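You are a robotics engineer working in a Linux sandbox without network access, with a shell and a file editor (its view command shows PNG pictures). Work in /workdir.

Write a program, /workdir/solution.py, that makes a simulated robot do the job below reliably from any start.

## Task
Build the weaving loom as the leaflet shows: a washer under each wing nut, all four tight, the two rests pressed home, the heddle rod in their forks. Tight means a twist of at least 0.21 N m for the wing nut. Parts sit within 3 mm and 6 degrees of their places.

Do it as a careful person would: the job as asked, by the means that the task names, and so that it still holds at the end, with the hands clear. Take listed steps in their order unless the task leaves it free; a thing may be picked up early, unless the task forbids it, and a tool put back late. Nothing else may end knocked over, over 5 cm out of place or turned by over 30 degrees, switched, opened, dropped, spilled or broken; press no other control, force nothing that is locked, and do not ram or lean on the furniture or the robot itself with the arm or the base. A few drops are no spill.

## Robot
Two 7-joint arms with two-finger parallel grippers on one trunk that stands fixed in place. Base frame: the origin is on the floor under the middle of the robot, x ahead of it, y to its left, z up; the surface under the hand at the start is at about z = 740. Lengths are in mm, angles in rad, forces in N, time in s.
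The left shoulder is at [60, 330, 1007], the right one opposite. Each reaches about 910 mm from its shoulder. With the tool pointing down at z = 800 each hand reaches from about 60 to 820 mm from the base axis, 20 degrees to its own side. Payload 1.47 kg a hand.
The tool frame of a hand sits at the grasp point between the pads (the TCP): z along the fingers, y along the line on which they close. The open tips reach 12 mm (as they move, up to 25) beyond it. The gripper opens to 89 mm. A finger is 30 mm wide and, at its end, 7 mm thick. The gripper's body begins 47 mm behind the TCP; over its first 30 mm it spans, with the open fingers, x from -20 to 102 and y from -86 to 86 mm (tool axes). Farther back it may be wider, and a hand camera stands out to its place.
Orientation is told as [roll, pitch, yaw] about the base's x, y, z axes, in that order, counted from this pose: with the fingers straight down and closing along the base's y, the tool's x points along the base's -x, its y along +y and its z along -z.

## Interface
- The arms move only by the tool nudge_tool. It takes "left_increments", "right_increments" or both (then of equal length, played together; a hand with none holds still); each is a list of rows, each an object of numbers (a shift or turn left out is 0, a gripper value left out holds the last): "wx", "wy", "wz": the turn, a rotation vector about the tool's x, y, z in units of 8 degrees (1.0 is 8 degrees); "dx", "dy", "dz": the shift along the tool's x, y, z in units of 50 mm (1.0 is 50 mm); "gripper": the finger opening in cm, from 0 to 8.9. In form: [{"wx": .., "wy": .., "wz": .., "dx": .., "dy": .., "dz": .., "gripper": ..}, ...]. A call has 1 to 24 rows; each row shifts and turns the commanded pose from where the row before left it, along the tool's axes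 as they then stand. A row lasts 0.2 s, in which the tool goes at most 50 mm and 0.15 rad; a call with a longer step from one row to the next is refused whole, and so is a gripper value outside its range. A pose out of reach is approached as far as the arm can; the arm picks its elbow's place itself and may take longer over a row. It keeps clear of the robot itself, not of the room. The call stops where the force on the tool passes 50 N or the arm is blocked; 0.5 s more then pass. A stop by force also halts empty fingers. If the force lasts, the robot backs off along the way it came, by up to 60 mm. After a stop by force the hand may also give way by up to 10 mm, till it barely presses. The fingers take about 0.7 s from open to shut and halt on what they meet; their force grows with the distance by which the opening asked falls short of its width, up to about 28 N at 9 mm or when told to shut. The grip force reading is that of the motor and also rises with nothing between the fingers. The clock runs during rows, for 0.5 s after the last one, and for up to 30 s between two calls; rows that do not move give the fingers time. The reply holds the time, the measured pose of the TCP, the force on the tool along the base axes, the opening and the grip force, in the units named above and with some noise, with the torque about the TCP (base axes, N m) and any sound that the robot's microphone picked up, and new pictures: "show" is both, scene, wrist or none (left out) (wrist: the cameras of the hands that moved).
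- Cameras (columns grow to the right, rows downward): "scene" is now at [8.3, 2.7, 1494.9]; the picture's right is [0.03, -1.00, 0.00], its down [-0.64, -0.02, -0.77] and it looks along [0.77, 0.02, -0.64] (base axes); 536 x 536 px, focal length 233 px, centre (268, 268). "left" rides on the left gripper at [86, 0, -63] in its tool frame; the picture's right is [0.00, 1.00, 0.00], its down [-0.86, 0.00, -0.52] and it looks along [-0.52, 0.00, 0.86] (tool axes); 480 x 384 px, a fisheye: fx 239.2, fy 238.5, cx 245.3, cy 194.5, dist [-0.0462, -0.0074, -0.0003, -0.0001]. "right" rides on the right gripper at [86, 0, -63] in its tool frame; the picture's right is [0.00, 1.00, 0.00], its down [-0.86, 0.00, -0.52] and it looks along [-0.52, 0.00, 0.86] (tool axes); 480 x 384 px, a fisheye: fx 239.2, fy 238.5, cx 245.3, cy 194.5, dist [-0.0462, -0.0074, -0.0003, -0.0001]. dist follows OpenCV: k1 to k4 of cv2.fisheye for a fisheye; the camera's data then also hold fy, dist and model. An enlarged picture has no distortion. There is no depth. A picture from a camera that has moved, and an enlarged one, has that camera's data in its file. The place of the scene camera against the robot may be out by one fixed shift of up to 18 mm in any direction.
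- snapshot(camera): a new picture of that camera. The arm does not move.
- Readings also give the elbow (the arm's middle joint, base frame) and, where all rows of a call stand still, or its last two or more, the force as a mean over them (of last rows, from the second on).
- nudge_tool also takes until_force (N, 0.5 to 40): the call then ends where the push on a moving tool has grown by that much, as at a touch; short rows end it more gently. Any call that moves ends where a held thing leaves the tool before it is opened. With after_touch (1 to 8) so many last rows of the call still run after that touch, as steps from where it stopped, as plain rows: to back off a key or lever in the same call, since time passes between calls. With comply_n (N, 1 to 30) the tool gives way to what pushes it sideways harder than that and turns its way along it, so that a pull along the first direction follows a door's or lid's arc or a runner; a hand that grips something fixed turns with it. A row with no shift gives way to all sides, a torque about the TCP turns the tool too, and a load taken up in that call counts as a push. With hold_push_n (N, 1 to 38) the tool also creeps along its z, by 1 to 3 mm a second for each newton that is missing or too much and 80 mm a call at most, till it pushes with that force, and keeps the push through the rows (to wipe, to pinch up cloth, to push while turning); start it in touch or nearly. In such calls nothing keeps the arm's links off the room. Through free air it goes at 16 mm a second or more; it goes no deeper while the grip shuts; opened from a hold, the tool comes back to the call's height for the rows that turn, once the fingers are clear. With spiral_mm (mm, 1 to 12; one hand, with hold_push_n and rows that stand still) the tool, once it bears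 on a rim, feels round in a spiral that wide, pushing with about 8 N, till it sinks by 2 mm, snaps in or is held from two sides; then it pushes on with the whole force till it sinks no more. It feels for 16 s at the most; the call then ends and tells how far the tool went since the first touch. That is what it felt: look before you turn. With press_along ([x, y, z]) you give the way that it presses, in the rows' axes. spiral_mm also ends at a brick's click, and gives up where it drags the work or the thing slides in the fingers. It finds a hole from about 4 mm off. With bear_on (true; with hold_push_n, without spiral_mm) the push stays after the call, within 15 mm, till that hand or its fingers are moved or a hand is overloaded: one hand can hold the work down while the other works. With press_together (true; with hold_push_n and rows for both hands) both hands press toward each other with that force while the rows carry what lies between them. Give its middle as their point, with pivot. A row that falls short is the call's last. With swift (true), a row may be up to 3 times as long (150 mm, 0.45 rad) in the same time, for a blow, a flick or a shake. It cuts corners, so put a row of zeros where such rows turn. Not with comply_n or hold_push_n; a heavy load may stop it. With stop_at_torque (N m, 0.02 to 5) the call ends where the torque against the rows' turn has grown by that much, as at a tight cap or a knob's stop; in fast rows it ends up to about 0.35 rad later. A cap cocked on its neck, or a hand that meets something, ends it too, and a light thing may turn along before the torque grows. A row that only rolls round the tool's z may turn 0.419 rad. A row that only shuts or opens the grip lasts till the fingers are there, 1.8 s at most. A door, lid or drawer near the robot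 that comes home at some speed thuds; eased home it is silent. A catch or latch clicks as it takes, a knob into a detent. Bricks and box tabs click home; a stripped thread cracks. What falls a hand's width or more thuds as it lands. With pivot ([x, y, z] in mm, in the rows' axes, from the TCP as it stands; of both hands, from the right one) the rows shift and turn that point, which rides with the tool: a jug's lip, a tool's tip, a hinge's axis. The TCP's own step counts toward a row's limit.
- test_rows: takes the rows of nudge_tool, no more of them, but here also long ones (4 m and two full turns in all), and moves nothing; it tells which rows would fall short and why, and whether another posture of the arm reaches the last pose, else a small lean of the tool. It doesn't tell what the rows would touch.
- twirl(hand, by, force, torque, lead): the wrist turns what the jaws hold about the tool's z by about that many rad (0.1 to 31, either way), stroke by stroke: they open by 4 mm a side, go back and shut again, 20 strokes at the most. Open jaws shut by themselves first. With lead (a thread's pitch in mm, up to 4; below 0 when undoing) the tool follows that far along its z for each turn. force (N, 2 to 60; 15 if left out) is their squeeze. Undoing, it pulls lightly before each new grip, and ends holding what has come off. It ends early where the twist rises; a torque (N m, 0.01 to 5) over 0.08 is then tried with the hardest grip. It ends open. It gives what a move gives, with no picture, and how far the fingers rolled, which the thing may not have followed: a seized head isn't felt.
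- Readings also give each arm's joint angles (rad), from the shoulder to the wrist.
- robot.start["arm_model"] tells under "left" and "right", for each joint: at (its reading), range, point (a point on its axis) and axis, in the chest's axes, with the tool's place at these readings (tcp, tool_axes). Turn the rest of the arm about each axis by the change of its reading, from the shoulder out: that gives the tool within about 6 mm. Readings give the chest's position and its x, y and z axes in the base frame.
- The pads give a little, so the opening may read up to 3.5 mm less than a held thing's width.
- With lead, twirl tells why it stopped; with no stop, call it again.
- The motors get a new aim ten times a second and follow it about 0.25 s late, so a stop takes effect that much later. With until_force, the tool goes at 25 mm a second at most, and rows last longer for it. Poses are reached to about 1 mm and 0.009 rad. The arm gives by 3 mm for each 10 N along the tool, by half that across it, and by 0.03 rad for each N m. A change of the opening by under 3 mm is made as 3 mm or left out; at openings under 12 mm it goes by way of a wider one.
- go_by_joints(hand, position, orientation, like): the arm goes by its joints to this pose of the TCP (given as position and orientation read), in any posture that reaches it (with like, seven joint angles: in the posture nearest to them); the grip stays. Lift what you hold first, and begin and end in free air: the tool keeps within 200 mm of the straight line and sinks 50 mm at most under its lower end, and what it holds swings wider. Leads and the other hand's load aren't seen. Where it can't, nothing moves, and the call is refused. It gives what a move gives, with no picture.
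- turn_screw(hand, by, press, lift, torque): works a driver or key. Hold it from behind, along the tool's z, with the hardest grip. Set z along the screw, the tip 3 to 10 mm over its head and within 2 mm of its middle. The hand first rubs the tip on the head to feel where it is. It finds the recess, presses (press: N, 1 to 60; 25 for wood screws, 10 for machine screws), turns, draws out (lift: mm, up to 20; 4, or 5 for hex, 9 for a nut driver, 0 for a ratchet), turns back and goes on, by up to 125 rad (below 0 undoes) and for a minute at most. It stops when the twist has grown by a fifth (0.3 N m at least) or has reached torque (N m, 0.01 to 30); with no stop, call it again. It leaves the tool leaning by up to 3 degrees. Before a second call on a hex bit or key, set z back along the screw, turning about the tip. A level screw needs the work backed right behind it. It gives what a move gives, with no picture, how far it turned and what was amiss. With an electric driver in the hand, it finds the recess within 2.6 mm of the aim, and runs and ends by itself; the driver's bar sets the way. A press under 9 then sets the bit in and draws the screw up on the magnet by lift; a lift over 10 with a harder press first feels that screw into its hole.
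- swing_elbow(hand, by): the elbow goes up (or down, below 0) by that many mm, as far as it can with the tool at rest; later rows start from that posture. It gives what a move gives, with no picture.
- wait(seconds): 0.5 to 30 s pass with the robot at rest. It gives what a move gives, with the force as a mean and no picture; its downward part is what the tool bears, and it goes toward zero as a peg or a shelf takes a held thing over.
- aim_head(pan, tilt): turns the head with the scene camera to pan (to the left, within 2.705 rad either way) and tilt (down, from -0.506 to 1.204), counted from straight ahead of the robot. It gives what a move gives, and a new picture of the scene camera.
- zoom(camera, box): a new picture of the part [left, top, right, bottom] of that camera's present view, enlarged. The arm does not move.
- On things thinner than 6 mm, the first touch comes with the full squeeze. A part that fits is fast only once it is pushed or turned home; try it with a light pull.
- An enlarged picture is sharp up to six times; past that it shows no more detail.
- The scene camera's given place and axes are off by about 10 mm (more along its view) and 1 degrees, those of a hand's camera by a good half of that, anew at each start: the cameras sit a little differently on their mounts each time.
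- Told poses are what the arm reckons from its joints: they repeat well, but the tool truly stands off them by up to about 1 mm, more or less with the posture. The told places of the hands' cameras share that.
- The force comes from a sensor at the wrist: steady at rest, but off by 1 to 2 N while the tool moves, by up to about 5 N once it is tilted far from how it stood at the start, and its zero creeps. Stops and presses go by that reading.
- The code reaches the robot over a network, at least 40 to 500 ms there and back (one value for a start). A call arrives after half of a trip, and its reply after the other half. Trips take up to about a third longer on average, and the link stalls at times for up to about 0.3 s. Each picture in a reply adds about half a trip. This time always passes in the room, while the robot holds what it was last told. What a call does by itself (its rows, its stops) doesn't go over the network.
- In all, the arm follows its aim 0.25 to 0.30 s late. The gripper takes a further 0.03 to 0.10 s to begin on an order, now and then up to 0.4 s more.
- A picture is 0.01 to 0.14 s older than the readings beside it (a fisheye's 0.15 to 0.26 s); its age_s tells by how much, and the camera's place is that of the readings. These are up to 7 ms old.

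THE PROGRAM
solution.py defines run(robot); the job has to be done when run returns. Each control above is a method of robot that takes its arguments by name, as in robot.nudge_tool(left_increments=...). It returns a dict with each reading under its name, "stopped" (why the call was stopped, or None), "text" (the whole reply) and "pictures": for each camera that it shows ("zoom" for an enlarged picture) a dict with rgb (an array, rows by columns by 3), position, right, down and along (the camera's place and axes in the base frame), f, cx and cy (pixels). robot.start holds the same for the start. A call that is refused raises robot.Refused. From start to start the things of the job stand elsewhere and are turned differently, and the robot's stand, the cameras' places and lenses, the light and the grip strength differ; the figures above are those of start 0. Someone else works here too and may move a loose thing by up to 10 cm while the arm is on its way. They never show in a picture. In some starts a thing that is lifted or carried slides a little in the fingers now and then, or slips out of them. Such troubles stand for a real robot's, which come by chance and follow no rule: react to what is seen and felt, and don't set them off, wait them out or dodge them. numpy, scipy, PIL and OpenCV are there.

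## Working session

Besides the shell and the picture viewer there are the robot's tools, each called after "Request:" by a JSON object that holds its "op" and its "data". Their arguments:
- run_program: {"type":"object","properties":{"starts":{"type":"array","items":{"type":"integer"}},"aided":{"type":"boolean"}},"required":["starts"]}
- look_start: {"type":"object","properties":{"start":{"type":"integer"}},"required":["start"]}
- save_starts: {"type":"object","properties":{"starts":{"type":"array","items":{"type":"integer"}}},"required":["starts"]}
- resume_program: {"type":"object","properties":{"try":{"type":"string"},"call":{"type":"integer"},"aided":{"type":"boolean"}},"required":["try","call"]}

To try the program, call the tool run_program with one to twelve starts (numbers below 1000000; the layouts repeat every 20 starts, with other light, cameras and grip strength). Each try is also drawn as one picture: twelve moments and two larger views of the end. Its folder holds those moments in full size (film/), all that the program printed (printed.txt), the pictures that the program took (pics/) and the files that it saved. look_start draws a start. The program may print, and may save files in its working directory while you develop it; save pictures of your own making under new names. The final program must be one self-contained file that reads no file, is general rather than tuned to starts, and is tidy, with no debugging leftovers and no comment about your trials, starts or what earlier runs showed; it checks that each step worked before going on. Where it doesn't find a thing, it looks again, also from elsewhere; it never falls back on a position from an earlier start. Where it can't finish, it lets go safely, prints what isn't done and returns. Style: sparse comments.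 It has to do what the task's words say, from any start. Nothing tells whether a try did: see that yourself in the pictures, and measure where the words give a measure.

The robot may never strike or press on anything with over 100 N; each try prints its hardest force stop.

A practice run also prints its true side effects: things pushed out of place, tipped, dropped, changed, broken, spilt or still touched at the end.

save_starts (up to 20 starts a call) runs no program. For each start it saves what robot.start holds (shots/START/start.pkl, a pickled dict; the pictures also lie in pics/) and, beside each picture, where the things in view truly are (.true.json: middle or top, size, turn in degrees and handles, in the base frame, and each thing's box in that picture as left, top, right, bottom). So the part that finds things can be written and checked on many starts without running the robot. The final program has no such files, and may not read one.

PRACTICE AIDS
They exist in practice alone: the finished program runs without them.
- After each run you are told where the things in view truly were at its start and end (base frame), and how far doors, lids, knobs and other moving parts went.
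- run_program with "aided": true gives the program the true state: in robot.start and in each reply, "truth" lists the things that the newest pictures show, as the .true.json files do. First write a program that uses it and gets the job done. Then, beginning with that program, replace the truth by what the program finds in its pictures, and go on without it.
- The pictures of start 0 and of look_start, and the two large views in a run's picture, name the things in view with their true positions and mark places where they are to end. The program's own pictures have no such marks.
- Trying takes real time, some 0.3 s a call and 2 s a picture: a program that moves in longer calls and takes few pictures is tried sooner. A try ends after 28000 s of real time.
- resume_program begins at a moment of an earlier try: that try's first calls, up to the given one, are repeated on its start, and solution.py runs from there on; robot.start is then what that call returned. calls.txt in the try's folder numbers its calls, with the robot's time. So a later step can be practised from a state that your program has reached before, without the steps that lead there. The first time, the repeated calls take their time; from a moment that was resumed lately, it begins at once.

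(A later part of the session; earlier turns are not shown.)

Request:
{"op": "run_program", "data": {"starts": [940,941,942,943,944,945,946,947,948,266,269,277], "aided": true}}

```text
start 940: the program ran to its end; ended at 247 s after 198 calls; force stops 0; side effects: none; picture: runs/031_start940/film.png
truly, at the start (base frame, mm): loom rail middle [660.0, 229.0, 773.0], turned 11.0 degrees; warp beam middle [659.0, 385.0, 761.0], turned 0.0 degrees; warp beam middle [706.0, 442.0, 761.0], turned -178.0 degrees; steel washer middle [569.0, -125.0, 758.0], turned -90.0 degrees; steel washer middle [629.0, -125.0, 758.0], turned -90.0 degrees; steel washer middle [689.0, -125.0, 758.0], turned -90.0 degrees; heddle rod middle [679.0, -67.0, 760.0], turned -90.0 degrees; heddle rest middle [765.0, -304.0, 757.0], turned 51.0 degrees; heddle rest middle [793.0, -139.0, 757.0], turned -25.0 degrees; wing nut middle [741.0, -238.0, 755.0], turned -52.0 degrees; wing nut middle [627.0, -328.0, 748.0], turned -5.0 degrees; wing nut middle [691.0, -229.0, 754.0], turned 126.0 degrees; loom rail middle [594.0, 55.0, 773.0], turned 33.0 degrees; work board middle [689.0, 120.0, 751.0], turned -90.0 degrees
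truly, at the end (base frame, mm): loom rail middle [660.0, 229.0, 773.0], turned 11.0 degrees; warp beam middle [659.0, 385.0, 761.0], turned 0.0 degrees; warp beam middle [706.0, 442.0, 761.0], turned -178.0 degrees; steel washer middle [419.0, 271.0, 741.0], turned -90.0 degrees; steel washer middle [569.0, -124.0, 758.0], turned -90.0 degrees; steel washer middle [689.0, -125.0, 758.0], turned -90.0 degrees; heddle rod middle [679.0, -67.0, 760.0], turned -90.0 degrees; heddle rest middle [765.0, -304.0, 757.0], turned 51.0 degrees; wing nut middle [741.0, -238.0, 755.0], turned -52.0 degrees; wing nut middle [627.0, -329.0, 748.0], turned -5.0 degrees; wing nut middle [691.0, -229.0, 754.0], turned 126.0 degrees; loom rail middle [594.0, 55.0, 773.0], turned 33.0 degrees; pompom kit box middle [344.0, -659.0, 758.0], turned 3.0 degrees; work board middle [689.0, 120.0, 751.0], turned -90.0 degrees; yarn skein middle [349.0, -749.0, 759.0], turned 4.0 degrees; label feeder middle [585.0, -714.0, 777.0], turned -90.0 degrees
['table ok', 'board ok']

start 941: the program ran to its end; ended at 281 s after 231 calls; force stops 0; side effects: none; picture: runs/031_start941/film.png
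truly, at the start (base frame, mm): loom rail middle [700.0, 263.0, 773.0], turned 101.0 degrees; warp beam middle [609.0, 435.0, 761.0], turned 0.0 degrees; warp beam middle [701.0, 524.0, 761.0], turned -18.0 degrees; steel washer middle [519.0, -75.0, 758.0], turned -90.0 degrees; steel washer middle [579.0, -75.0, 758.0], turned -90.0 degrees; heddle rod middle [629.0, -17.0, 760.0], turned -90.0 degrees; heddle rest middle [725.0, -162.0, 757.0], turned 20.0 degrees; heddle rest middle [716.0, -280.0, 755.0], turned -111.0 degrees; wing nut middle [493.0, -158.0, 755.0], turned -165.0 degrees; wing nut middle [564.0, -120.0, 754.0], turned -49.0 degrees; wing nut middle [539.0, -165.0, 754.0], turned 164.0 degrees; wing nut middle [592.0, -198.0, 754.0], turned 139.0 degrees; loom rail middle [505.0, 141.0, 773.0], turned 58.0 degrees; work board middle [639.0, 170.0, 751.0], turned -90.0 degrees
truly, at the end (base frame, mm): loom rail middle [700.0, 263.0, 773.0], turned 101.0 degrees; warp beam middle [609.0, 435.0, 761.0], turned 0.0 degrees; warp beam middle [701.0, 524.0, 761.0], turned -18.0 degrees; steel washer middle [475.0, 92.0, 770.0], turned 25.0 degrees; steel washer middle [462.0, 269.0, 750.0], turned -94.0 degrees; steel washer middle [639.0, -75.0, 758.0], turned -90.0 degrees; steel washer middle [699.0, -75.0, 758.0], turned -90.0 degrees; heddle rod middle [629.0, -17.0, 760.0], turned -90.0 degrees; heddle rest middle [725.0, -162.0, 757.0], turned 20.0 degrees; heddle rest middle [716.0, -281.0, 755.0], turned -110.0 degrees; wing nut middle [492.0, -159.0, 755.0], turned -165.0 degrees; wing nut middle [564.0, -120.0, 754.0], turned -49.0 degrees; wing nut middle [539.0, -165.0, 754.0], turned 164.0 degrees; wing nut middle [592.0, -198.0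, 754.0], turned 139.0 degrees; loom rail middle [504.0, 142.0, 773.0], turned 57.0 degrees; work board middle [639.0, 170.0, 751.0], turned -90.0 degrees
['rail a washer is not where it was', 'board a washer is not where it was']

start 942: the program ran to its end; ended at 301 s after 181 calls; force stops 1, the hardest at 50 N; side effects: none; picture: runs/031_start942/film.png
truly, at the start (base frame, mm): loom rail middle [703.0, 205.0, 773.0], turned -134.0 degrees; warp beam middle [609.0, 435.0, 761.0], turned 0.0 degrees; warp beam middle [539.0, 526.0, 761.0], turned -153.0 degrees; steel washer middle [519.0, -75.0, 758.0], turned -90.0 degrees; heddle rod middle [629.0, -17.0, 760.0], turned -90.0 degrees; heddle rest middle [568.0, -253.0, 757.0], turned -81.0 degrees; heddle rest middle [719.0, -219.0, 757.0], turned 34.0 degrees; wing nut middle [505.0, -239.0, 755.0], turned -16.0 degrees; wing nut middle [648.0, -246.0, 754.0], turned 71.0 degrees; wing nut middle [574.0, -144.0, 754.0], turned 72.0 degrees; loom rail middle [510.0, 265.0, 773.0], turned 105.0 degrees; work board middle [639.0, 170.0, 751.0], turned -90.0 degrees
truly, at the end (base frame, mm): loom rail middle [703.0, 205.0, 773.0], turned -134.0 degrees; warp beam middle [609.0, 435.0, 761.0], turned 0.0 degrees; warp beam middle [539.0, 526.0, 761.0], turned -153.0 degrees; steel washer middle [519.0, -76.0, 758.0], turned 89.0 degrees; steel washer middle [484.0, 75.0, 750.0], turned -29.0 degrees; steel washer middle [639.0, -75.0, 758.0], turned -90.0 degrees; steel washer middle [699.0, -75.0, 758.0], turned -90.0 degrees; heddle rod middle [629.0, -17.0, 760.0], turned -90.0 degrees; heddle rest middle [568.0, -253.0, 757.0], turned -81.0 degrees; heddle rest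 middle [719.0, -219.0, 757.0], turned 34.0 degrees; wing nut middle [505.0, -239.0, 755.0], turned -16.0 degrees; wing nut middle [648.0, -246.0, 754.0], turned 71.0 degrees; wing nut middle [734.0, -144.0, 754.0], turned 151.0 degrees; wing nut middle [574.0, -144.0, 754.0], turned 73.0 degrees; loom rail middle [510.0, 265.0, 773.0], turned 105.0 degrees; work board middle [639.0, 170.0, 751.0], turned -90.0 degrees
['board ok', 'board the left hand was stopped: stopped in row 5 (left hand): the force on the tool passed its limit at 50 N (the readings are from after the stop); the commanded pose is now the measured one']

start 943: the program ran to its end; ended at 239 s after 206 calls; force stops 0; side effects: none; picture: runs/031_start943/film.png
truly, at the start (base frame, mm): loom rail middle [766.0, 282.0, 773.0], turned -126.0 degrees; warp beam middle [659.0, 435.0, 761.0], turned 0.0 degrees; warp beam middle [702.0, 522.0, 761.0], turned -170.0 degrees; steel washer middle [569.0, -75.0, 758.0], turned -90.0 degrees; steel washer middle [629.0, -75.0, 758.0], turned -90.0 degrees; steel washer middle [689.0, -75.0, 758.0], turned -90.0 degrees; heddle rod middle [679.0, -17.0, 760.0], turned -90.0 degrees; heddle rest middle [745.0, -213.0, 757.0], turned -7.0 degrees; heddle rest middle [686.0, -170.0, 757.0], turned -111.0 degrees; wing nut middle [618.0, -292.0, 746.0], turned 16.0 degrees; wing nut middle [727.0, -259.0, 754.0], turned -118.0 degrees; wing nut middle [550.0, -141.0, 754.0], turned 115.0 degrees; wing nut middle [780.0, -121.0, 754.0], turned -138.0 degrees; loom rail middle [570.0, 215.0, 773.0], turned 61.0 degrees; work board middle [689.0, 170.0, 751.0], turned -90.0 degrees
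truly, at the end (base frame, mm): loom rail middle [766.0, 282.0, 773.0], turned -126.0 degrees; warp beam middle [659.0, 435.0, 761.0], turned 0.0 degrees; warp beam middle [702.0, 522.0, 761.0], turned -170.0 degrees; steel washer middle [419.0, 320.0, 741.0], turned -90.0 degrees; steel washer middle [513.0, 367.0, 750.0], turned -90.0 degrees; steel washer middle [689.0, -75.0, 758.0], turned -90.0 degrees; steel washer middle [749.0, -75.0, 758.0], turned -90.0 degrees; heddle rod middle [679.0, -17.0, 760.0], turned -90.0 degrees; heddle rest middle [745.0, -213.0, 757.0], turned -7.0 degrees; heddle rest middle [686.0, -170.0, 757.0], turned -111.0 degrees; wing nut middle [618.0, -292.0, 746.0], turned 16.0 degrees; wing nut middle [727.0, -259.0, 754.0], turned -118.0 degrees; wing nut middle [550.0, -141.0, 754.0], turned 115.0 degrees; wing nut middle [780.0, -121.0, 754.0], turned -138.0 degrees; loom rail middle [570.0, 215.0, 773.0], turned 61.0 degrees; work board middle [689.0, 170.0, 751.0], turned -90.0 degrees
['table a washer is not where it was', 'board a washer is not where it was']

start 944: the program ran to its end; ended at 349 s after 216 calls; force stops 0; side effects: none; picture: runs/031_start944/film.png
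truly, at the start (base frame, mm): loom rail middle [691.0, 200.0, 773.0], turned 65.0 degrees; warp beam middle [548.0, 437.0, 761.0], turned 7.0 degrees; warp beam middle [647.0, 590.0, 761.0], turned 11.0 degrees; steel washer middle [519.0, -75.0, 758.0], turned -90.0 degrees; steel washer middle [579.0, -75.0, 758.0], turned -90.0 degrees; steel washer middle [639.0, -75.0, 758.0], turned -90.0 degrees; heddle rod middle [629.0, -17.0, 760.0], turned -90.0 degrees; heddle rest middle [573.0, -138.0, 757.0], turned 159.0 degrees; heddle rest middle [636.0, -283.0, 753.0], turned -170.0 degrees; wing nut middle [520.0, -189.0, 755.0], turned -175.0 degrees; wing nut middle [508.0, -262.0, 754.0], turned 131.0 degrees; wing nut middle [691.0, -251.0, 754.0], turned 41.0 degrees; wing nut middle [564.0, -259.0, 755.0], turned 95.0 degrees; loom rail middle [544.0, 170.0, 773.0], turned -90.0 degrees; work board middle [639.0, 170.0, 751.0], turned -90.0 degrees
truly, at the end (base frame, mm): loom rail middle [691.0, 200.0, 773.0], turned 65.0 degrees; warp beam middle [548.0, 437.0, 761.0], turned 7.0 degrees; warp beam middle [647.0, 590.0, 761.0], turned 11.0 degrees; steel washer middle [519.0, -75.0, 758.0], turned -90.0 degrees; steel washer middle [464.0, 370.0, 750.0], turned -90.0 degrees; steel washer middle [640.0, -75.0, 758.0], turned -90.0 degrees; steel washer middle [699.0, -75.0, 758.0], turned -90.0 degrees; heddle rod middle [629.0, -17.0, 760.0], turned -90.0 degrees; heddle rest middle [573.0, -138.0, 757.0], turned 159.0 degrees; heddle rest middle [636.0, -283.0, 753.0], turned -170.0 degrees; wing nut middle [520.0, -189.0, 755.0], turned -175.0 degrees; wing nut middle [508.0, -262.0, 754.0], turned 131.0 degrees; wing nut middle [691.0,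 -251.0, 754.0], turned 41.0 degrees; wing nut middle [564.0, -259.0, 755.0], turned 95.0 degrees; loom rail middle [543.0, 170.0, 773.0], turned -90.0 degrees
['rail ok', 'board a washer is not where it was']

start 945: the program ran to its end; ended at 288 s after 233 calls; force stops 0; side effects: none; picture: runs/031_start945/film.png
truly, at the start (base frame, mm): loom rail middle [689.0, 315.0, 773.0], turned 0.0 degrees; warp beam middle [659.0, 385.0, 761.0], turned 0.0 degrees; warp beam middle [613.0, 486.0, 761.0], turned -169.0 degrees; steel washer middle [569.0, -125.0, 758.0], turned -90.0 degrees; steel washer middle [629.0, -125.0, 758.0], turned -90.0 degrees; steel washer middle [689.0, -125.0, 758.0], turned -90.0 degrees; heddle rod middle [679.0, -67.0, 760.0], turned -90.0 degrees; heddle rest middle [715.0, -191.0, 757.0], turned -155.0 degrees; heddle rest middle [778.0, -295.0, 757.0], turned 147.0 degrees; wing nut middle [672.0, -294.0, 755.0], turned 164.0 degrees; wing nut middle [553.0, -215.0, 754.0], turned -102.0 degrees; wing nut middle [626.0, -224.0, 754.0], turned -177.0 degrees; wing nut middle [757.0, -242.0, 754.0], turned 118.0 degrees; loom rail middle [541.0, 101.0, 773.0], turned -169.0 degrees
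truly, at the end (base frame, mm): loom rail middle [689.0, 315.0, 773.0], turned 0.0 degrees; warp beam middle [659.0, 385.0, 761.0], turned 0.0 degrees; warp beam middle [613.0, 486.0, 761.0], turned -169.0 degrees; steel washer middle [513.0, 172.0, 750.0], turned -89.0 degrees; steel washer middle [629.0, -125.0, 758.0], turned -90.0 degrees; steel washer middle [689.0, -125.0, 758.0], turned -90.0 degrees; steel washer middle [571.0, 227.0, 750.0], turned 128.0 degrees; heddle rod middle [679.0, -67.0, 760.0], turned -90.0 degrees; heddle rest middle [714.0, -191.0, 757.0], turned -155.0 degrees; heddle rest middle [778.0, -295.0, 757.0], turned 147.0 degrees; wing nut middle [672.0, -294.0, 755.0], turned 164.0 degrees; wing nut middle [553.0, -215.0, 754.0], turned -102.0 degrees; wing nut middle [626.0, -224.0, 754.0], turned -177.0 degrees; wing nut middle [757.0, -242.0, 754.0], turned 118.0 degrees; loom rail middle [541.0, 101.0, 773.0], turned -169.0 degrees
['board a washer is not where it was', 'board a washer is not where it was']

start 946: the program ran to its end; ended at 353 s after 223 calls; force stops 2, the hardest at 50 N; side effects: none; picture: runs/031_start946/film.png
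truly, at the start (base frame, mm): loom rail middle [639.0, 265.0, 773.0], turned 0.0 degrees; warp beam middle [651.0, 317.0, 761.0], turned 180.0 degrees; warp beam middle [583.0, 472.0, 761.0], turned -167.0 degrees; steel washer middle [519.0, -175.0, 758.0], turned -90.0 degrees; heddle rod middle [629.0, -117.0, 760.0], turned -90.0 degrees; heddle rest middle [576.0, -240.0, 757.0], turned 133.0 degrees; heddle rest middle [588.0, -317.0, 757.0], turned 12.0 degrees; wing nut middle [671.0, -357.0, 755.0], turned 60.0 degrees; wing nut middle [742.0, -216.0, 754.0], turned -79.0 degrees; wing nut middle [714.0, -266.0, 754.0], turned 171.0 degrees; wing nut middle [487.0, -262.0, 754.0], turned 166.0 degrees; loom rail middle [542.0, 125.0, 773.0], turned 28.0 degrees; work board middle [639.0, 70.0, 751.0], turned -90.0 degrees
truly, at the end (base frame, mm): loom rail middle [639.0, 265.0, 773.0], turned 0.0 degrees; warp beam middle [651.0, 317.0, 761.0], turned 180.0 degrees; warp beam middle [583.0, 472.0, 761.0], turned -167.0 degrees; steel washer middle [468.0, 2.0, 750.0], turned -91.0 degrees; steel washer middle [579.0, -175.0, 758.0], turned -90.0 degrees; steel washer middle [639.0, -175.0, 758.0], turned -90.0 degrees; steel washer middle [377.0, 383.0, 741.0], turned -61.0 degrees; heddle rod middle [629.0, -117.0, 760.0], turned -90.0 degrees; heddle rest middle [576.0, -240.0, 757.0], turned 133.0 degrees; heddle rest middle [588.0, -317.0, 757.0], turned 12.0 degrees; wing nut middle [671.0, -357.0, 755.0], turned 60.0 degrees; wing nut middle [742.0, -217.0, 754.0], turned -79.0 degrees; wing nut middle [714.0, -266.0, 754.0], turned 171.0 degrees; wing nut middle [487.0, -262.0, 754.0], turned 166.0 degrees; loom rail middle [542.0, 125.0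, 773.0], turned 28.0 degrees; work board middle [639.0, 70.0, 751.0], turned -90.0 degrees
['table the left hand was stopped: stopped in row 8 (left hand): the force on the tool passed its limit at 50 N (the readings are from after the stop); the commanded pose is now the measured one', 'board the left hand was stopped: stopped in row 5 (left hand): the force on the tool passed its limit at 50 N (the readings are from after the stop); the commanded pose is now the measured one']

start 947: the program ran to its end; ended at 294 s after 220 calls; force stops 0; side effects: none; picture: runs/031_start947/film.png
truly, at the start (base frame, mm): loom rail middle [622.0, 230.0, 773.0], turned 91.0 degrees; warp beam middle [655.0, 586.0, 761.0], turned -7.0 degrees; warp beam middle [675.0, 461.0, 761.0], turned -37.0 degrees; steel washer middle [519.0, -75.0, 758.0], turned -90.0 degrees; steel washer middle [579.0, -75.0, 758.0], turned -90.0 degrees; heddle rod middle [629.0, -17.0, 760.0], turned -90.0 degrees; heddle rest middle [608.0, -267.0, 757.0], turned 167.0 degrees; heddle rest middle [607.0, -235.0, 774.0], turned 167.0 degrees; wing nut middle [664.0, -278.0, 747.0], turned -99.0 degrees; wing nut middle [746.0, -116.0, 755.0], turned -30.0 degrees; wing nut middle [731.0, -185.0, 754.0], turned -126.0 degrees; wing nut middle [706.0, -233.0, 754.0], turned -86.0 degrees; loom rail middle [468.0, 177.0, 773.0], turned -136.0 degrees; pompom kit box middle [294.0, -609.0, 758.0], turned 3.0 degrees; yarn skein middle [299.0, -699.0, 759.0], turned 4.0 degrees; yarn skein middle [299.0, -784.0, 759.0], turned 1.0 degrees
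truly, at the end (base frame, mm): loom rail middle [622.0, 230.0, 773.0], turned 91.0 degrees; warp beam middle [655.0, 586.0, 761.0], turned -7.0 degrees; warp beam middle [675.0, 461.0, 761.0], turned -37.0 degrees; steel washer middle [466.0, 122.0, 750.0], turned -143.0 degrees; steel washer middle [579.0, -75.0, 758.0], turned -90.0 degrees; steel washer middle [639.0, -75.0, 758.0], turned -90.0 degrees; steel washer middle [482.0, 26.0, 750.0], turned 31.0 degrees; heddle rod middle [629.0, -17.0, 760.0], turned -90.0 degrees; heddle rest middle [609.0, -267.0, 757.0], turned 167.0 degrees; heddle rest middle [607.0, -235.0, 774.0], turned 167.0 degrees; wing nut middle [664.0, -278.0, 747.0], turned -98.0 degrees; wing nut middle [745.0, -116.0, 755.0], turned -30.0 degrees; wing nut middle [732.0, -185.0, 754.0], turned -126.0 degrees; wing nut middle [707.0, -233.0, 754.0], turned -86.0 degrees; loom rail middle [468.0, 177.0, 773.0], turned -136.0 degrees
['rail a washer has slipped out of the hand', 'board a washer is not where it was']

start 948: the program ran to its end; ended at 281 s after 197 calls; force stops 2, the hardest at 50 N; side effects: none; picture: runs/031_start948/film.png
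truly, at the start (base frame, mm): loom rail middle [647.0, 184.0, 773.0], turned 171.0 degrees; warp beam middle [609.0, 285.0, 761.0], turned 0.0 degrees; warp beam middle [580.0, 398.0, 761.0], turned 176.0 degrees; steel washer middle [519.0, -225.0, 758.0], turned -90.0 degrees; steel washer middle [579.0, -225.0, 758.0], turned -90.0 degrees; steel washer middle [639.0, -225.0, 758.0], turned -90.0 degrees; heddle rod middle [629.0, -167.0, 760.0], turned -90.0 degrees; heddle rest middle [657.0, -353.0, 776.0], turned 86.0 degrees; heddle rest middle [698.0, -386.0, 757.0], turned -47.0 degrees; wing nut middle [605.0, -386.0, 754.0], turned -9.0 degrees; wing nut middle [695.0, -328.0, 755.0], turned 107.0 degrees; wing nut middle [741.0, -342.0, 754.0], turned 156.0 degrees; wing nut middle [507.0, -430.0, 747.0], turned -141.0 degrees; loom rail middle [468.0, 23.0, 773.0], turned 160.0 degrees; work board middle [639.0, 20.0, 751.0], turned -90.0 degrees
truly, at the end (base frame, mm): loom rail middle [647.0, 184.0, 773.0], turned 171.0 degrees; warp beam middle [609.0, 285.0, 761.0], turned 0.0 degrees; warp beam middle [580.0, 398.0, 761.0], turned 175.0 degrees; steel washer middle [519.0, -225.0, 758.0], turned -90.0 degrees; steel washer middle [510.0, -79.0, 750.0], turned -92.0 degrees; steel washer middle [468.0, 110.0, 750.0], turned -92.0 degrees; steel washer middle [699.0, -225.0, 758.0], turned -90.0 degrees; heddle rod middle [629.0, -167.0, 760.0], turned -90.0 degrees; heddle rest middle [657.0, -353.0, 776.0], turned 86.0 degrees; heddle rest middle [698.0, -386.0, 757.0], turned -47.0 degrees; wing nut middle [605.0, -386.0, 754.0], turned -9.0 degrees; wing nut middle [695.0, -327.0, 755.0], turned 107.0 degrees; wing nut middle [741.0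, -342.0, 754.0], turned 156.0 degrees; wing nut middle [507.0, -430.0, 747.0], turned -141.0 degrees; loom rail middle [468.0, 23.0, 773.0], turned 160.0 degrees
['board the right hand was stopped: stopped in row 5 (right hand): the force on the tool passed its limit at 50 N (the readings are from after the stop); the commanded pose is now the measured one', 'board the right hand was stopped: stopped in row 6 (right hand): the force on the tool passed its limit at 50 N (the readings are from after the stop); the commanded pose is now the measured one']

start 266: the program ran to its end; ended at 264 s after 184 calls; force stops 0; side effects: none; picture: runs/031_start266/film.png
truly, at the start (base frame, mm): loom rail middle [639.0, 265.0, 773.0], turned 0.0 degrees; warp beam middle [651.0, 317.0, 761.0], turned 180.0 degrees; warp beam middle [583.0, 472.0, 761.0], turned -167.0 degrees; steel washer middle [519.0, -175.0, 758.0], turned -90.0 degrees; steel washer middle [579.0, -175.0, 758.0], turned -90.0 degrees; steel washer middle [639.0, -175.0, 758.0], turned -90.0 degrees; heddle rod middle [629.0, -117.0, 760.0], turned -90.0 degrees; heddle rest middle [576.0, -240.0, 757.0], turned 133.0 degrees; heddle rest middle [588.0, -317.0, 757.0], turned 12.0 degrees; wing nut middle [671.0, -357.0, 755.0], turned 60.0 degrees; wing nut middle [742.0, -216.0, 754.0], turned -79.0 degrees; wing nut middle [714.0, -266.0, 754.0], turned 171.0 degrees; wing nut middle [487.0, -262.0, 754.0], turned 166.0 degrees; loom rail middle [542.0, 125.0, 773.0], turned 28.0 degrees; work board middle [639.0, 70.0, 751.0], turned -90.0 degrees
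truly, at the end (base frame, mm): loom rail middle [639.0, 265.0, 773.0], turned 0.0 degrees; warp beam middle [651.0, 317.0, 761.0], turned 180.0 degrees; warp beam middle [583.0, 472.0, 761.0], turned -167.0 degrees; steel washer middle [519.0, -175.0, 758.0], turned -90.0 degrees; steel washer middle [579.0, -175.0, 758.0], turned -90.0 degrees; steel washer middle [639.0, -175.0, 758.0], turned -90.0 degrees; steel washer middle [699.0, -175.0, 758.0], turned -90.0 degrees; heddle rod middle [629.0, -117.0, 760.0], turned -90.0 degrees; heddle rest middle [572.0, -246.0, 757.0], turned 133.0 degrees; heddle rest middle [588.0, -317.0, 757.0], turned 12.0 degrees; wing nut middle [671.0, -357.0, 755.0], turned 60.0 degrees; wing nut middle [742.0, -216.0, 754.0], turned -79.0 degrees; wing nut middle [714.0, -266.0, 754.0], turned 171.0 degrees; wing nut middle [487.0, -262.0, 754.0], turned 166.0 degrees; loom rail middle [542.0, 125.0, 773.0], turned 28.0 degrees
['it found no way there; nothing moved', 'it found no way there; nothing moved']

start 269: the program ran to its end; ended at 245 s after 151 calls; force stops 0; side effects: none; picture: runs/031_start269/film.png
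truly, at the start (base frame, mm): loom rail middle [812.0, 152.0, 773.0], turned -104.0 degrees; warp beam middle [659.0, 335.0, 761.0], turned 0.0 degrees; warp beam middle [637.0, 491.0, 761.0], turned 86.0 degrees; heddle rod middle [679.0, -117.0, 760.0], turned -90.0 degrees; heddle rest middle [593.0, -356.0, 757.0], turned 98.0 degrees; heddle rest middle [756.0, -355.0, 757.0], turned -24.0 degrees; wing nut middle [693.0, -347.0, 754.0], turned 163.0 degrees; wing nut middle [646.0, -293.0, 754.0], turned 0.0 degrees; wing nut middle [648.0, -216.0, 754.0], turned -59.0 degrees; loom rail middle [530.0, 43.0, 773.0], turned -179.0 degrees; work board middle [689.0, 70.0, 751.0], turned -90.0 degrees
truly, at the end (base frame, mm): loom rail middle [812.0, 152.0, 773.0], turned -104.0 degrees; warp beam middle [659.0, 335.0, 761.0], turned 0.0 degrees; warp beam middle [637.0, 491.0, 761.0], turned 86.0 degrees; steel washer middle [569.0, -175.0, 758.0], turned -90.0 degrees; steel washer middle [629.0, -175.0, 758.0], turned -90.0 degrees; steel washer middle [689.0, -175.0, 758.0], turned -90.0 degrees; steel washer middle [749.0, -175.0, 758.0], turned -90.0 degrees; heddle rod middle [679.0, -117.0, 760.0], turned -90.0 degrees; heddle rest middle [593.0, -356.0, 757.0], turned 98.0 degrees; heddle rest middle [755.0, -355.0, 757.0], turned -24.0 degrees; wing nut middle [788.0, -233.0, 755.0], turned 36.0 degrees; wing nut middle [693.0, -347.0, 754.0], turned 163.0 degrees; wing nut middle [646.0, -293.0, 754.0], turned 0.0 degrees; wing nut middle [648.0, -216.0, 754.0], turned -59.0 degrees; loom rail middle [530.0, 43.0, 773.0], turned -179.0 degrees; label feeder middle [585.0, -764.0, 777.0], turned -90.0 degrees
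['it found no way there; nothing moved', 'ok']

start 277: the program ran to its end; ended at 191 s after 139 calls; force stops 0; side effects: none; picture: runs/031_start277/film.png
truly, at the start (base frame, mm): loom rail middle [668.0, 154.0, 773.0], turned -70.0 degrees; warp beam middle [609.0, 335.0, 761.0], turned 0.0 degrees; warp beam middle [558.0, 465.0, 761.0], turned -17.0 degrees; steel washer middle [519.0, -175.0, 758.0], turned -90.0 degrees; steel washer middle [579.0, -175.0, 758.0], turned -90.0 degrees; steel washer middle [639.0, -175.0, 758.0], turned -90.0 degrees; heddle rod middle [629.0, -117.0, 760.0], turned -90.0 degrees; heddle rest middle [551.0, -358.0, 757.0], turned -37.0 degrees; heddle rest middle [644.0, -385.0, 753.0], turned 153.0 degrees; wing nut middle [689.0, -233.0, 755.0], turned -22.0 degrees; wing nut middle [551.0, -249.0, 754.0], turned 152.0 degrees; wing nut middle [742.0, -247.0, 754.0], turned 7.0 degrees; wing nut middle [732.0, -293.0, 754.0], turned -141.0 degrees; loom rail middle [452.0, 92.0, 772.0], turned 159.0 degrees; work board middle [639.0, 70.0, 751.0], turned -90.0 degrees
truly, at the end (base frame, mm): loom rail middle [668.0, 154.0, 773.0], turned -70.0 degrees; warp beam middle [609.0, 335.0, 761.0], turned 0.0 degrees; warp beam middle [558.0, 465.0, 761.0], turned -17.0 degrees; steel washer middle [519.0, -175.0, 758.0], turned -90.0 degrees; steel washer middle [579.0, -175.0, 758.0], turned -90.0 degrees; steel washer middle [639.0, -175.0, 758.0], turned -90.0 degrees; steel washer middle [699.0, -175.0, 758.0], turned -90.0 degrees; heddle rod middle [629.0, -117.0, 760.0], turned -90.0 degrees; heddle rest middle [552.0, -357.0, 757.0], turned -37.0 degrees; heddle rest middle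 [643.0, -387.0, 753.0], turned 153.0 degrees; wing nut middle [687.0, -232.0, 755.0], turned -22.0 degrees; wing nut middle [551.0, -249.0, 754.0], turned 152.0 degrees; wing nut middle [742.0, -247.0, 754.0], turned 7.0 degrees; wing nut middle [732.0, -293.0, 754.0], turned -141.0 degrees; loom rail middle [452.0, 92.0, 772.0], turned 159.0 degrees; work board middle [639.0, 70.0, 751.0], turned -90.0 degrees
['ok', 'it found no way there; nothing moved']
```

```bash
cd /workdir; for s in 940 942 944 948; do echo "== $s"; grep -E 'FLAT|FOUND|flat|rub|PRINT|clasp|grip |regard|!' runs/031_start$s/dev.log | grep -v 'changed by as much' | awk '/FLAT/{f=1} f' | cut -c1-250 | head -24; done
```

```text
== 940
  84.4 #69 FLAT [419. 271. 740.]
  98.1 #94 FOUND [ 629.2 -124.1  756.9] 4
 114.6 #97 clasp <[ 628. -124.  758.] right c0.1 w18+14 p0/r-0->p0 [ 569. -124.  757.]>
 119.3 #100  grip 9.1 17.9
 121.2 #102 regard v49 r w 17.9 [ 0.2 -0.  21.9] yaw 0.4 tilt 179.6 d [ 0.7  0.   0.2 -0.1 -0.2 -0.4] met 0.99
 124.8 #106  regard v50 r w 17.9 [ 0.1 -0.  22. ] yaw -0.2 tilt 179.6 d [-0.1  0.  -0.1 -0.   0.1  0.9] met 1.00
 144.2 #118 clasp <[ 569. -124.  758.] left c0.2 w18+14 p0/r-0->p0 [539. 321. 755.]>
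 152.8 #125  grip 9.1 17.9
 154.7 #127 regard v53 l w 17.9 [ 1.  -0.  21.5] yaw 0.5 tilt 179.5 d [ 0.6  0.   0.5 -0.3 -0.3 -0.4] met 0.99
 166.4 #133 FLAT [539. 321. 749.]
 170.1 #137 flat v54 [538.1 320.5 749.8] d [-1.3 -0.4  0. ] edge 0.0 board [-0.2  0. ] brink 599.0 met 0.89
 186.7 #149  rub l [537.7 320.3 774.9] [-17.   0.   0.] [-0.9, -0.1, 5.5]z0.0 [-0.1, 0.0, 6.8]z-0.1 [-0.1, 0.1, 6.7]z-0.1 [2.0, 0.3, 6.5]z0.1 [0.3, 0.2, 0.0]z0.1 went [-16.6   0.1   0.1]
 189.8 #152  flat v55 [522.7 320.6 750. ] d [1.6 0.1 0.1] edge 13.1 board [ 0.5 -0. ] brink 599.0 met 0.84
 202.2 #161  rub l [523.  321.3 774.9] [-11.8   0.    0. ] [0.4, 0.2, 4.6]z-0.1 [0.2, 0.1, 6.4]z-0.1 [-0.8, 0.2, 8.7]z-0.1 [1.9, 0.3, 6.3]z-0.1 [-0.1, 0.3, 0.5]z0.1 went [-12.5  -0.2   0.1]
 205.3 #164  flat v56 [514.8 320.7 749.8] d [ 3.9  0.1 -0.1] edge 5.5 board [-0.3  0. ] brink 599.0 met 0.86
 218.2 #174  rub l [514.3 320.8 775.1] [-4.2  0.   0. ] [-1.0, 0.2, 5.2]z-0.1 [-0.4, 0.3, 6.6]z-0.1 [-0.5, 0.2, 6.7]z-0.1 [2.4, 0.3, 6.7]z-0.1 [-0.3, 0.1, -0.5]z-0.2 went [-4.5 -0.2 -0.2]
 221.4 #177  flat v57 [511.3 320.2 749.9] d [ 0.8 -0.5  0.1] edge 2.0 board [ 0.1 -0. ] brink 599.0 met 0.88
 222.7 #179 clasp <[511. 320. 750.] left c1.3 w16+16 p0/r0->p0 [ 569. -124.  757.]>
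 232.5 #186  grip 7 16.7
 234.5 #188 regard v59 l w 16.7 [17.9 -0.  22.4] yaw -179.3 tilt 179.4 d [-0.2 -0.  -0.2  0.7  0.2 -1.2] met 0.94
 239.2 #192  regard v60 l w 16.7 [18.  -0.  22.4] yaw 179.6 tilt 179.4 d [-0.  -0.   0.1 -0.1 -0.1  1.9] met 0.97
== 942
 112.6 #65 FLAT [519.  69. 749.]
 117.8 #69 flat v30 [518.1  66.5 749.9] d [-0.6 -2.5  0.1] edge 0.0 board [0. 0.] brink 599.0 met 0.98
 146.4 #85  rub l [518.5  67.  775.2] [-48.  -0.   0.] [0.7, 0.1, 5.7]z-0.1 [-0.3, 0.3, 7.7]z-0.1 [-0.2, 0.5, 7.4]z-0.1 [2.6, 0.2, 6.6]z0.0 [2.4, 1.1, 7.8]z-0.2 [-0.1, -0.1, 0.8]z-0.1 went [-48.4  -0.9  -0.1]
 150.3 #88  flat v31 [473.6  66.1 750. ] d [ 3.6 -0.3  0.1] edge 13.5 board [1.5 0. ] brink 599.0 met 0.92
 167.7 #97  rub l [474.1  66.1 775.2] [-12.2  -0.    0. ] [-0.9, 0.3, 4.9]z-0.1 [-1.5, 0.9, 6.9]z-0.1 [-0.2, 0.1, 7.3]z-0.3 [2.2, 0.2, 6.8]z-0.2 [-0.1, 0.0, 0.1]z0.0 went [-12.9  -0.3   0. ]
 171.7 #100  flat v32 [462.5  66.4 749.9] d [ 1.   0.3 -0.1] edge 2.2 board [0.1 0. ] brink 599.0 met 0.90
 174.3 #102 clasp <[462.  66. 750.] left c1.4 w16+16 p0/r0->p0 [519. -76. 757.]>
 185.1 #107  grip 7 16.8
 187.5 #109 regard v34 l w 16.8 [17.9 -0.  22.1] yaw 179.6 tilt 179.8 d [ 0.2 -0.  -0.2  0.1 -0.4  1.3] met 0.83
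 195.9 #113  regard v35 l w 16.8 [18.1 -0.  21.9] yaw 179.5 tilt 179.9 d [-0.2 -0.   0.3  0.   0.3  0.1] met 0.96
 209.7 #121 clasp <[579. -75. 758.] left c0.4 w18+14 p0/r0->p0 [490.  69. 755.]>
 222.2 #128  grip 9.1 18.0
 224.6 #130 regard v38 l w 18.0 [ 0.8 -0.  21.8] yaw 179.8 tilt 179.7 d [-0.2 -0.   0.1 -0.5  0.3  0.4] met 0.87
 237.9 #136 FLAT [490.  69. 749.]
 245.1 #140 flat v39 [490.5  69.1 749.9] d [0.1 0.2 0.1] edge 0.0 board [-0.4 -0. ] brink 599.0 met 0.99
 269.0 #154    ! nudge_tool stopped in row 5 (left hand): the force on the tool passed its limit at 50 N (the readings are from after the stop); the commanded pose is now the measured one |  q 
 269.0 #154  rub l [490.2  69.1 775.2] [-21.  -0.   0.] [-0.3, -0.1, 4.7]z-0.1 [0.8, -0.1, 7.4]z-0.1 [0.9, -0.4, 7.4]z-0.1 [0.2, 0.3, 0.0]z0.2 went [-6.8  0.6  0.2]
 269.0 #154 PRINT the left hand was stopped: stopped in row 5 (left hand): the force on the tool passed its limit at 50 N (the readings are from after the stop); the commanded pose is now the measured one [0.0, 88.7]
== 944
 122.2 #65 FLAT [545. 109. 770.]
 148.5 #93 FOUND [545.8 108.2 769.9] 4
 168.4 #96 flat v48 [545.8 108.7 770. ] d [0.  0.4 0.1] edge 14.7 board [0. 0.] brink 599.0 met 1.00
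 194.3 #111  rub r [546.  109.3 794.6] [13.4  0.   0. ] [-0.3, -0.4, 7.0]z-0.1 [-0.4, 0.5, 8.1]z-0.1 [-0.3, 0.5, 8.1]z-0.1 [-2.4, 0.5, 9.1]z0.1 [-0.1, 0.4, 0.7]z0.1 went [13.2 -0.7  0.1]
 198.0 #114  flat v49 [557.5 109.1 769.9] d [-1.7  0.4 -0.1] edge 2.0 board [0. 0.] brink 599.0 met 0.82
 200.8 #116 clasp <[557. 109. 770.] right c2.4 w16+6 p0/r-0->p0 [640. -75. 757.]>
 214.4 #124  grip 7 16.8
 216.7 #126 regard v51 r w 16.8 [17.5 -0.  22.1] yaw 179.7 tilt 179.8 d [-0.7 -0.  -0.1 -0.2  0.  -0.2] met 0.86
 224.1 #130  regard v52 r w 16.8 [17.4 -0.  22.2] yaw 179.0 tilt 179.8 d [ 0.1 -0.  -0.1 -0.1 -0.3  1.2] met 0.97
 247.4 #142 clasp <[580. -76. 758.] left c0.2 w18+14 p-0/r0->p0 [490. 370. 755.]>
 258.8 #149  grip 9.1 17.9
 261.0 #151 regard v55 l w 17.9 [-1.3  0.  20.9] yaw -1.1 tilt 179.8 d [-0.4 -0.   0.1  0.3 -0.2  1.7] met 0.89
 273.7 #157 FLAT [490. 370. 749.]
 278.3 #161 flat v56 [490.5 368.4 750. ] d [ 0.2 -1.4  0.2] edge 0.0 board [ 0.3 -0. ] brink 599.0 met 1.00
 296.3 #172  rub l [491.  367.3 775.7] [-18.   0.   0.] [0.0, -1.1, 3.2]z0.0 [-0.8, -0.9, 7.1]z-0.1 [1.1, -0.6, 6.5]z0.0 [2.5, -0.5, 7.7]z-0.5 [0.1, -0.1, 0.6]z-0.3 went [-18.7   0.3  -0.3]
 300.1 #175  flat v57 [473.2 369.2 750. ] d [0.7 0.8 0.1] edge 12.4 board [ 0.3 -0. ] brink 599.0 met 0.86
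 317.8 #186  rub l [473.3 369.8 775.5] [-9.6  0.   0. ] [0.1, 0.3, 3.8]z-0.1 [1.1, 0.6, 5.1]z-0.1 [2.0, 0.9, 6.2]z-0.1 [2.8, -0.3, 7.7]z0.0 [0.2, 0.0, 0.3]z0.1 went [-9.6 -0.3  0.1]
 321.6 #189  flat v58 [463.6 369.2 750. ] d [0. 0. 0.] edge 3.0 board [-0.2  0. ] brink 599.0 met 0.09
 321.6 #189 PRINT a washer is not where it was [41.6, 31.5]
== 948
 100.5 #66 FLAT [519. -81. 749.]
 104.8 #70 flat v30 [518.3 -82.6 749.8] d [-0.7 -1.6  0. ] edge 0.0 board [0. 0.] brink 599.0 met 1.00
 122.0 #81    ! nudge_tool stopped in row 5 (right hand): the force on the tool passed its limit at 50 N (the readings are from after the stop); the commanded pose is now the measured one |  q 
 122.0 #81  rub r [518.6 -82.3 774.9] [-48.  -0.   0.] [1.5, 0.7, 5.1]z-0.1 [1.7, 0.3, 6.7]z-0.1 [1.8, 0.5, 6.7]z-0.1 [0.0, 0.2, 0.3]z0.1 went [-9.2 -0.3  0.1]
 122.0 #81 PRINT the right hand was stopped: stopped in row 5 (right hand): the force on the tool passed its limit at 50 N (the readings are from after the stop); the commanded pose is now the measured one [88.4, 0.0]
 166.8 #113 clasp <[ 639. -226.  758.] right c0.1 w18+14 p0/r0->p0 [519.  69. 755.]>
 177.1 #120  grip 9.1 17.9
 179.3 #122 regard v50 r w 17.9 [-0.4 -0.1 22. ] yaw 0.3 tilt 179.6 d [-0.1  0.1 -0.1  0.1  0.1 -0.6] met 0.99
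 190.5 #128 FLAT [519.  69. 749.]
 194.8 #132 flat v51 [518.8  68.1 749.8] d [-0. -1.  0.] edge 0.0 board [0. 0.] brink 599.0 met 1.00
 223.7 #147  rub l [519.1  68.1 774.4] [-42.4  42.4   0. ] [-1.2, 0.4, 6.7]z-0.1 [0.6, 0.1, 5.9]z0.0 [-0.3, 0.8, 7.6]z-0.1 [1.8, -2.2, 7.4]z-0.1 [2.0, -2.1, 7.4]z0.0 [0.0, -0.1, 0.4]z0.2 went [-42.6  42.2   0.2]
 227.4 #150  flat v52 [478.5 108.2 750. ] d [ 2.1 -2.3  0.1] edge 27.5 board [0.2 0. ] brink 599.0 met 0.88
 252.4 #166    ! nudge_tool stopped in row 6 (right hand): the force on the tool passed its limit at 50 N (the readings are from after the stop); the commanded pose is now the measured one |  q 
 252.4 #166  rub r [478.1 108.6 775.1] [-18.2  -0.    0. ] [-1.0, 1.1, 6.5]z-0.1 [-0.2, 0.4, 7.5]z-0.1 [-0.2, 0.6, 7.4]z-0.1 [-0.4, 0.2, -0.1]z-0.2 went [-11.5  -1.5  -0.2]
 252.4 #166 PRINT the right hand was stopped: stopped in row 6 (right hand): the force on the tool passed its limit at 50 N (the readings are from after the stop); the commanded pose is now the measured one [42.4, 0.0]
```

```bash
cd /workdir; for s in 266 269 277; do echo "== $s"; grep -E 'REFUS|PRINT|clasp|THERE|!' runs/031_start$s/dev.log | grep -v 'changed by as much' | cut -c1-330 | head -12; done
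```

```text
== 266
  82.6 #61 clasp <[ 577. -239.  757.] right c2.1 w40+14 p-26/r-0->p63 [676. 100. 772.]>
 103.3 #74 REFUSAL go_by_joints it found no way there; nothing moved [ 0.55  0.85  0.12  1.21  0.57  0.32 -0.73] [ 0.81  1.16  0.27  1.01  1.47 -0.94 -1.19]
 115.1 #80 REFUSAL go_by_joints it found no way there; nothing moved [ 0.47  0.45  0.12  1.67  0.69  0.05 -0.53] [ 0.81  1.16  0.27  1.01  1.47 -0.94 -1.19]
 117.9 #81 PRINT it found no way there; nothing moved [88.9, 40.2]
 193.2 #131 clasp <[ 578. -240.  757.] right c3.3 w40+14 p-26/r-0->p64 [676. 100. 772.]>
 209.9 #140 REFUSAL go_by_joints it found no way there; nothing moved [ 0.55  0.86  0.12  1.19  0.57  0.32 -0.74] [ 0.82  1.17  0.28  0.98  1.48 -0.95 -1.21]
 220.9 #146 REFUSAL go_by_joints it found no way there; nothing moved [ 0.47  0.46  0.11  1.66  0.69  0.05 -0.53] [ 0.82  1.17  0.28  0.98  1.48 -0.95 -1.21]
 223.8 #147 PRINT it found no way there; nothing moved [88.9, 40.2]
== 269
  89.9 #61 clasp <[ 755. -355.  757.] right c2.3 w40+14 p-26/r-0->p63 [713.  50. 772.]>
 107.9 #71 REFUSAL go_by_joints it found no way there; nothing moved [0.26 0.78 0.16 1.44 1.17 0.01 0.  ] [ 0.78  1.04  0.13  1.19  1.47 -0.81 -1.1 ]
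 118.7 #77 REFUSAL go_by_joints it found no way there; nothing moved [ 0.47  0.39  0.03  1.76  0.69  0.13 -0.48] [ 0.78  1.04  0.13  1.19  1.47 -0.81 -1.1 ]
 121.4 #78 PRINT it found no way there; nothing moved [88.8, 40.0]
 205.0 #128 clasp <[ 756. -354.  757.] right c3.6 w40+14 p52/r0->p-39 [713.  50. 772.]>
 229.6 #142 THERE [-0.9 -0.3  0.2] [ 0.51  0.72  0.11  1.5  -1.    0.51 -1.76]
== 277
  83.9 #61 clasp <[ 643. -386.  753.] right c1.8 w40+14 p-9/r-7->p68 [676.  99. 772.]>
  99.1 #70 REFUSAL go_by_joints it found no way there; nothing moved [ 0.37  0.72  0.18  1.49  0.74  0.07 -1.18] [ 0.86  1.14  0.18  1.08  1.41 -0.94 -1.06]
 102.7 #72 THERE [0.2 0.8 0.5] [ 0.89  1.19  0.12  1.07  1.41 -0.92 -0.99]
 103.7 #74  REFUSAL go_by_joints it found no way there; nothing moved [ 0.88  1.13  0.13  1.09  1.44 -0.92 -1.04] [ 0.38  0.72  0.17  1.49  0.73  0.08 -1.15]
 125.4 #85 clasp <[ 551. -356.  756.] right c3.0 w40+8 p-26/r-0->p64 [676.  99. 772.]>
 143.1 #97 REFUSAL go_by_joints it found no way there; nothing moved [ 0.44  0.6  -0.    1.7   1.08 -0.15  0.15] [ 0.84  1.12  0.22  1.04  1.49 -0.93 -1.16]
 153.2 #103 REFUSAL go_by_joints it found no way there; nothing moved [ 0.5   0.44  0.06  1.68  0.69  0.07 -0.49] [ 0.84  1.12  0.22  1.04  1.49 -0.93 -1.16]
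 155.9 #104 PRINT it found no way there; nothing moved [88.7, 40.0]
```

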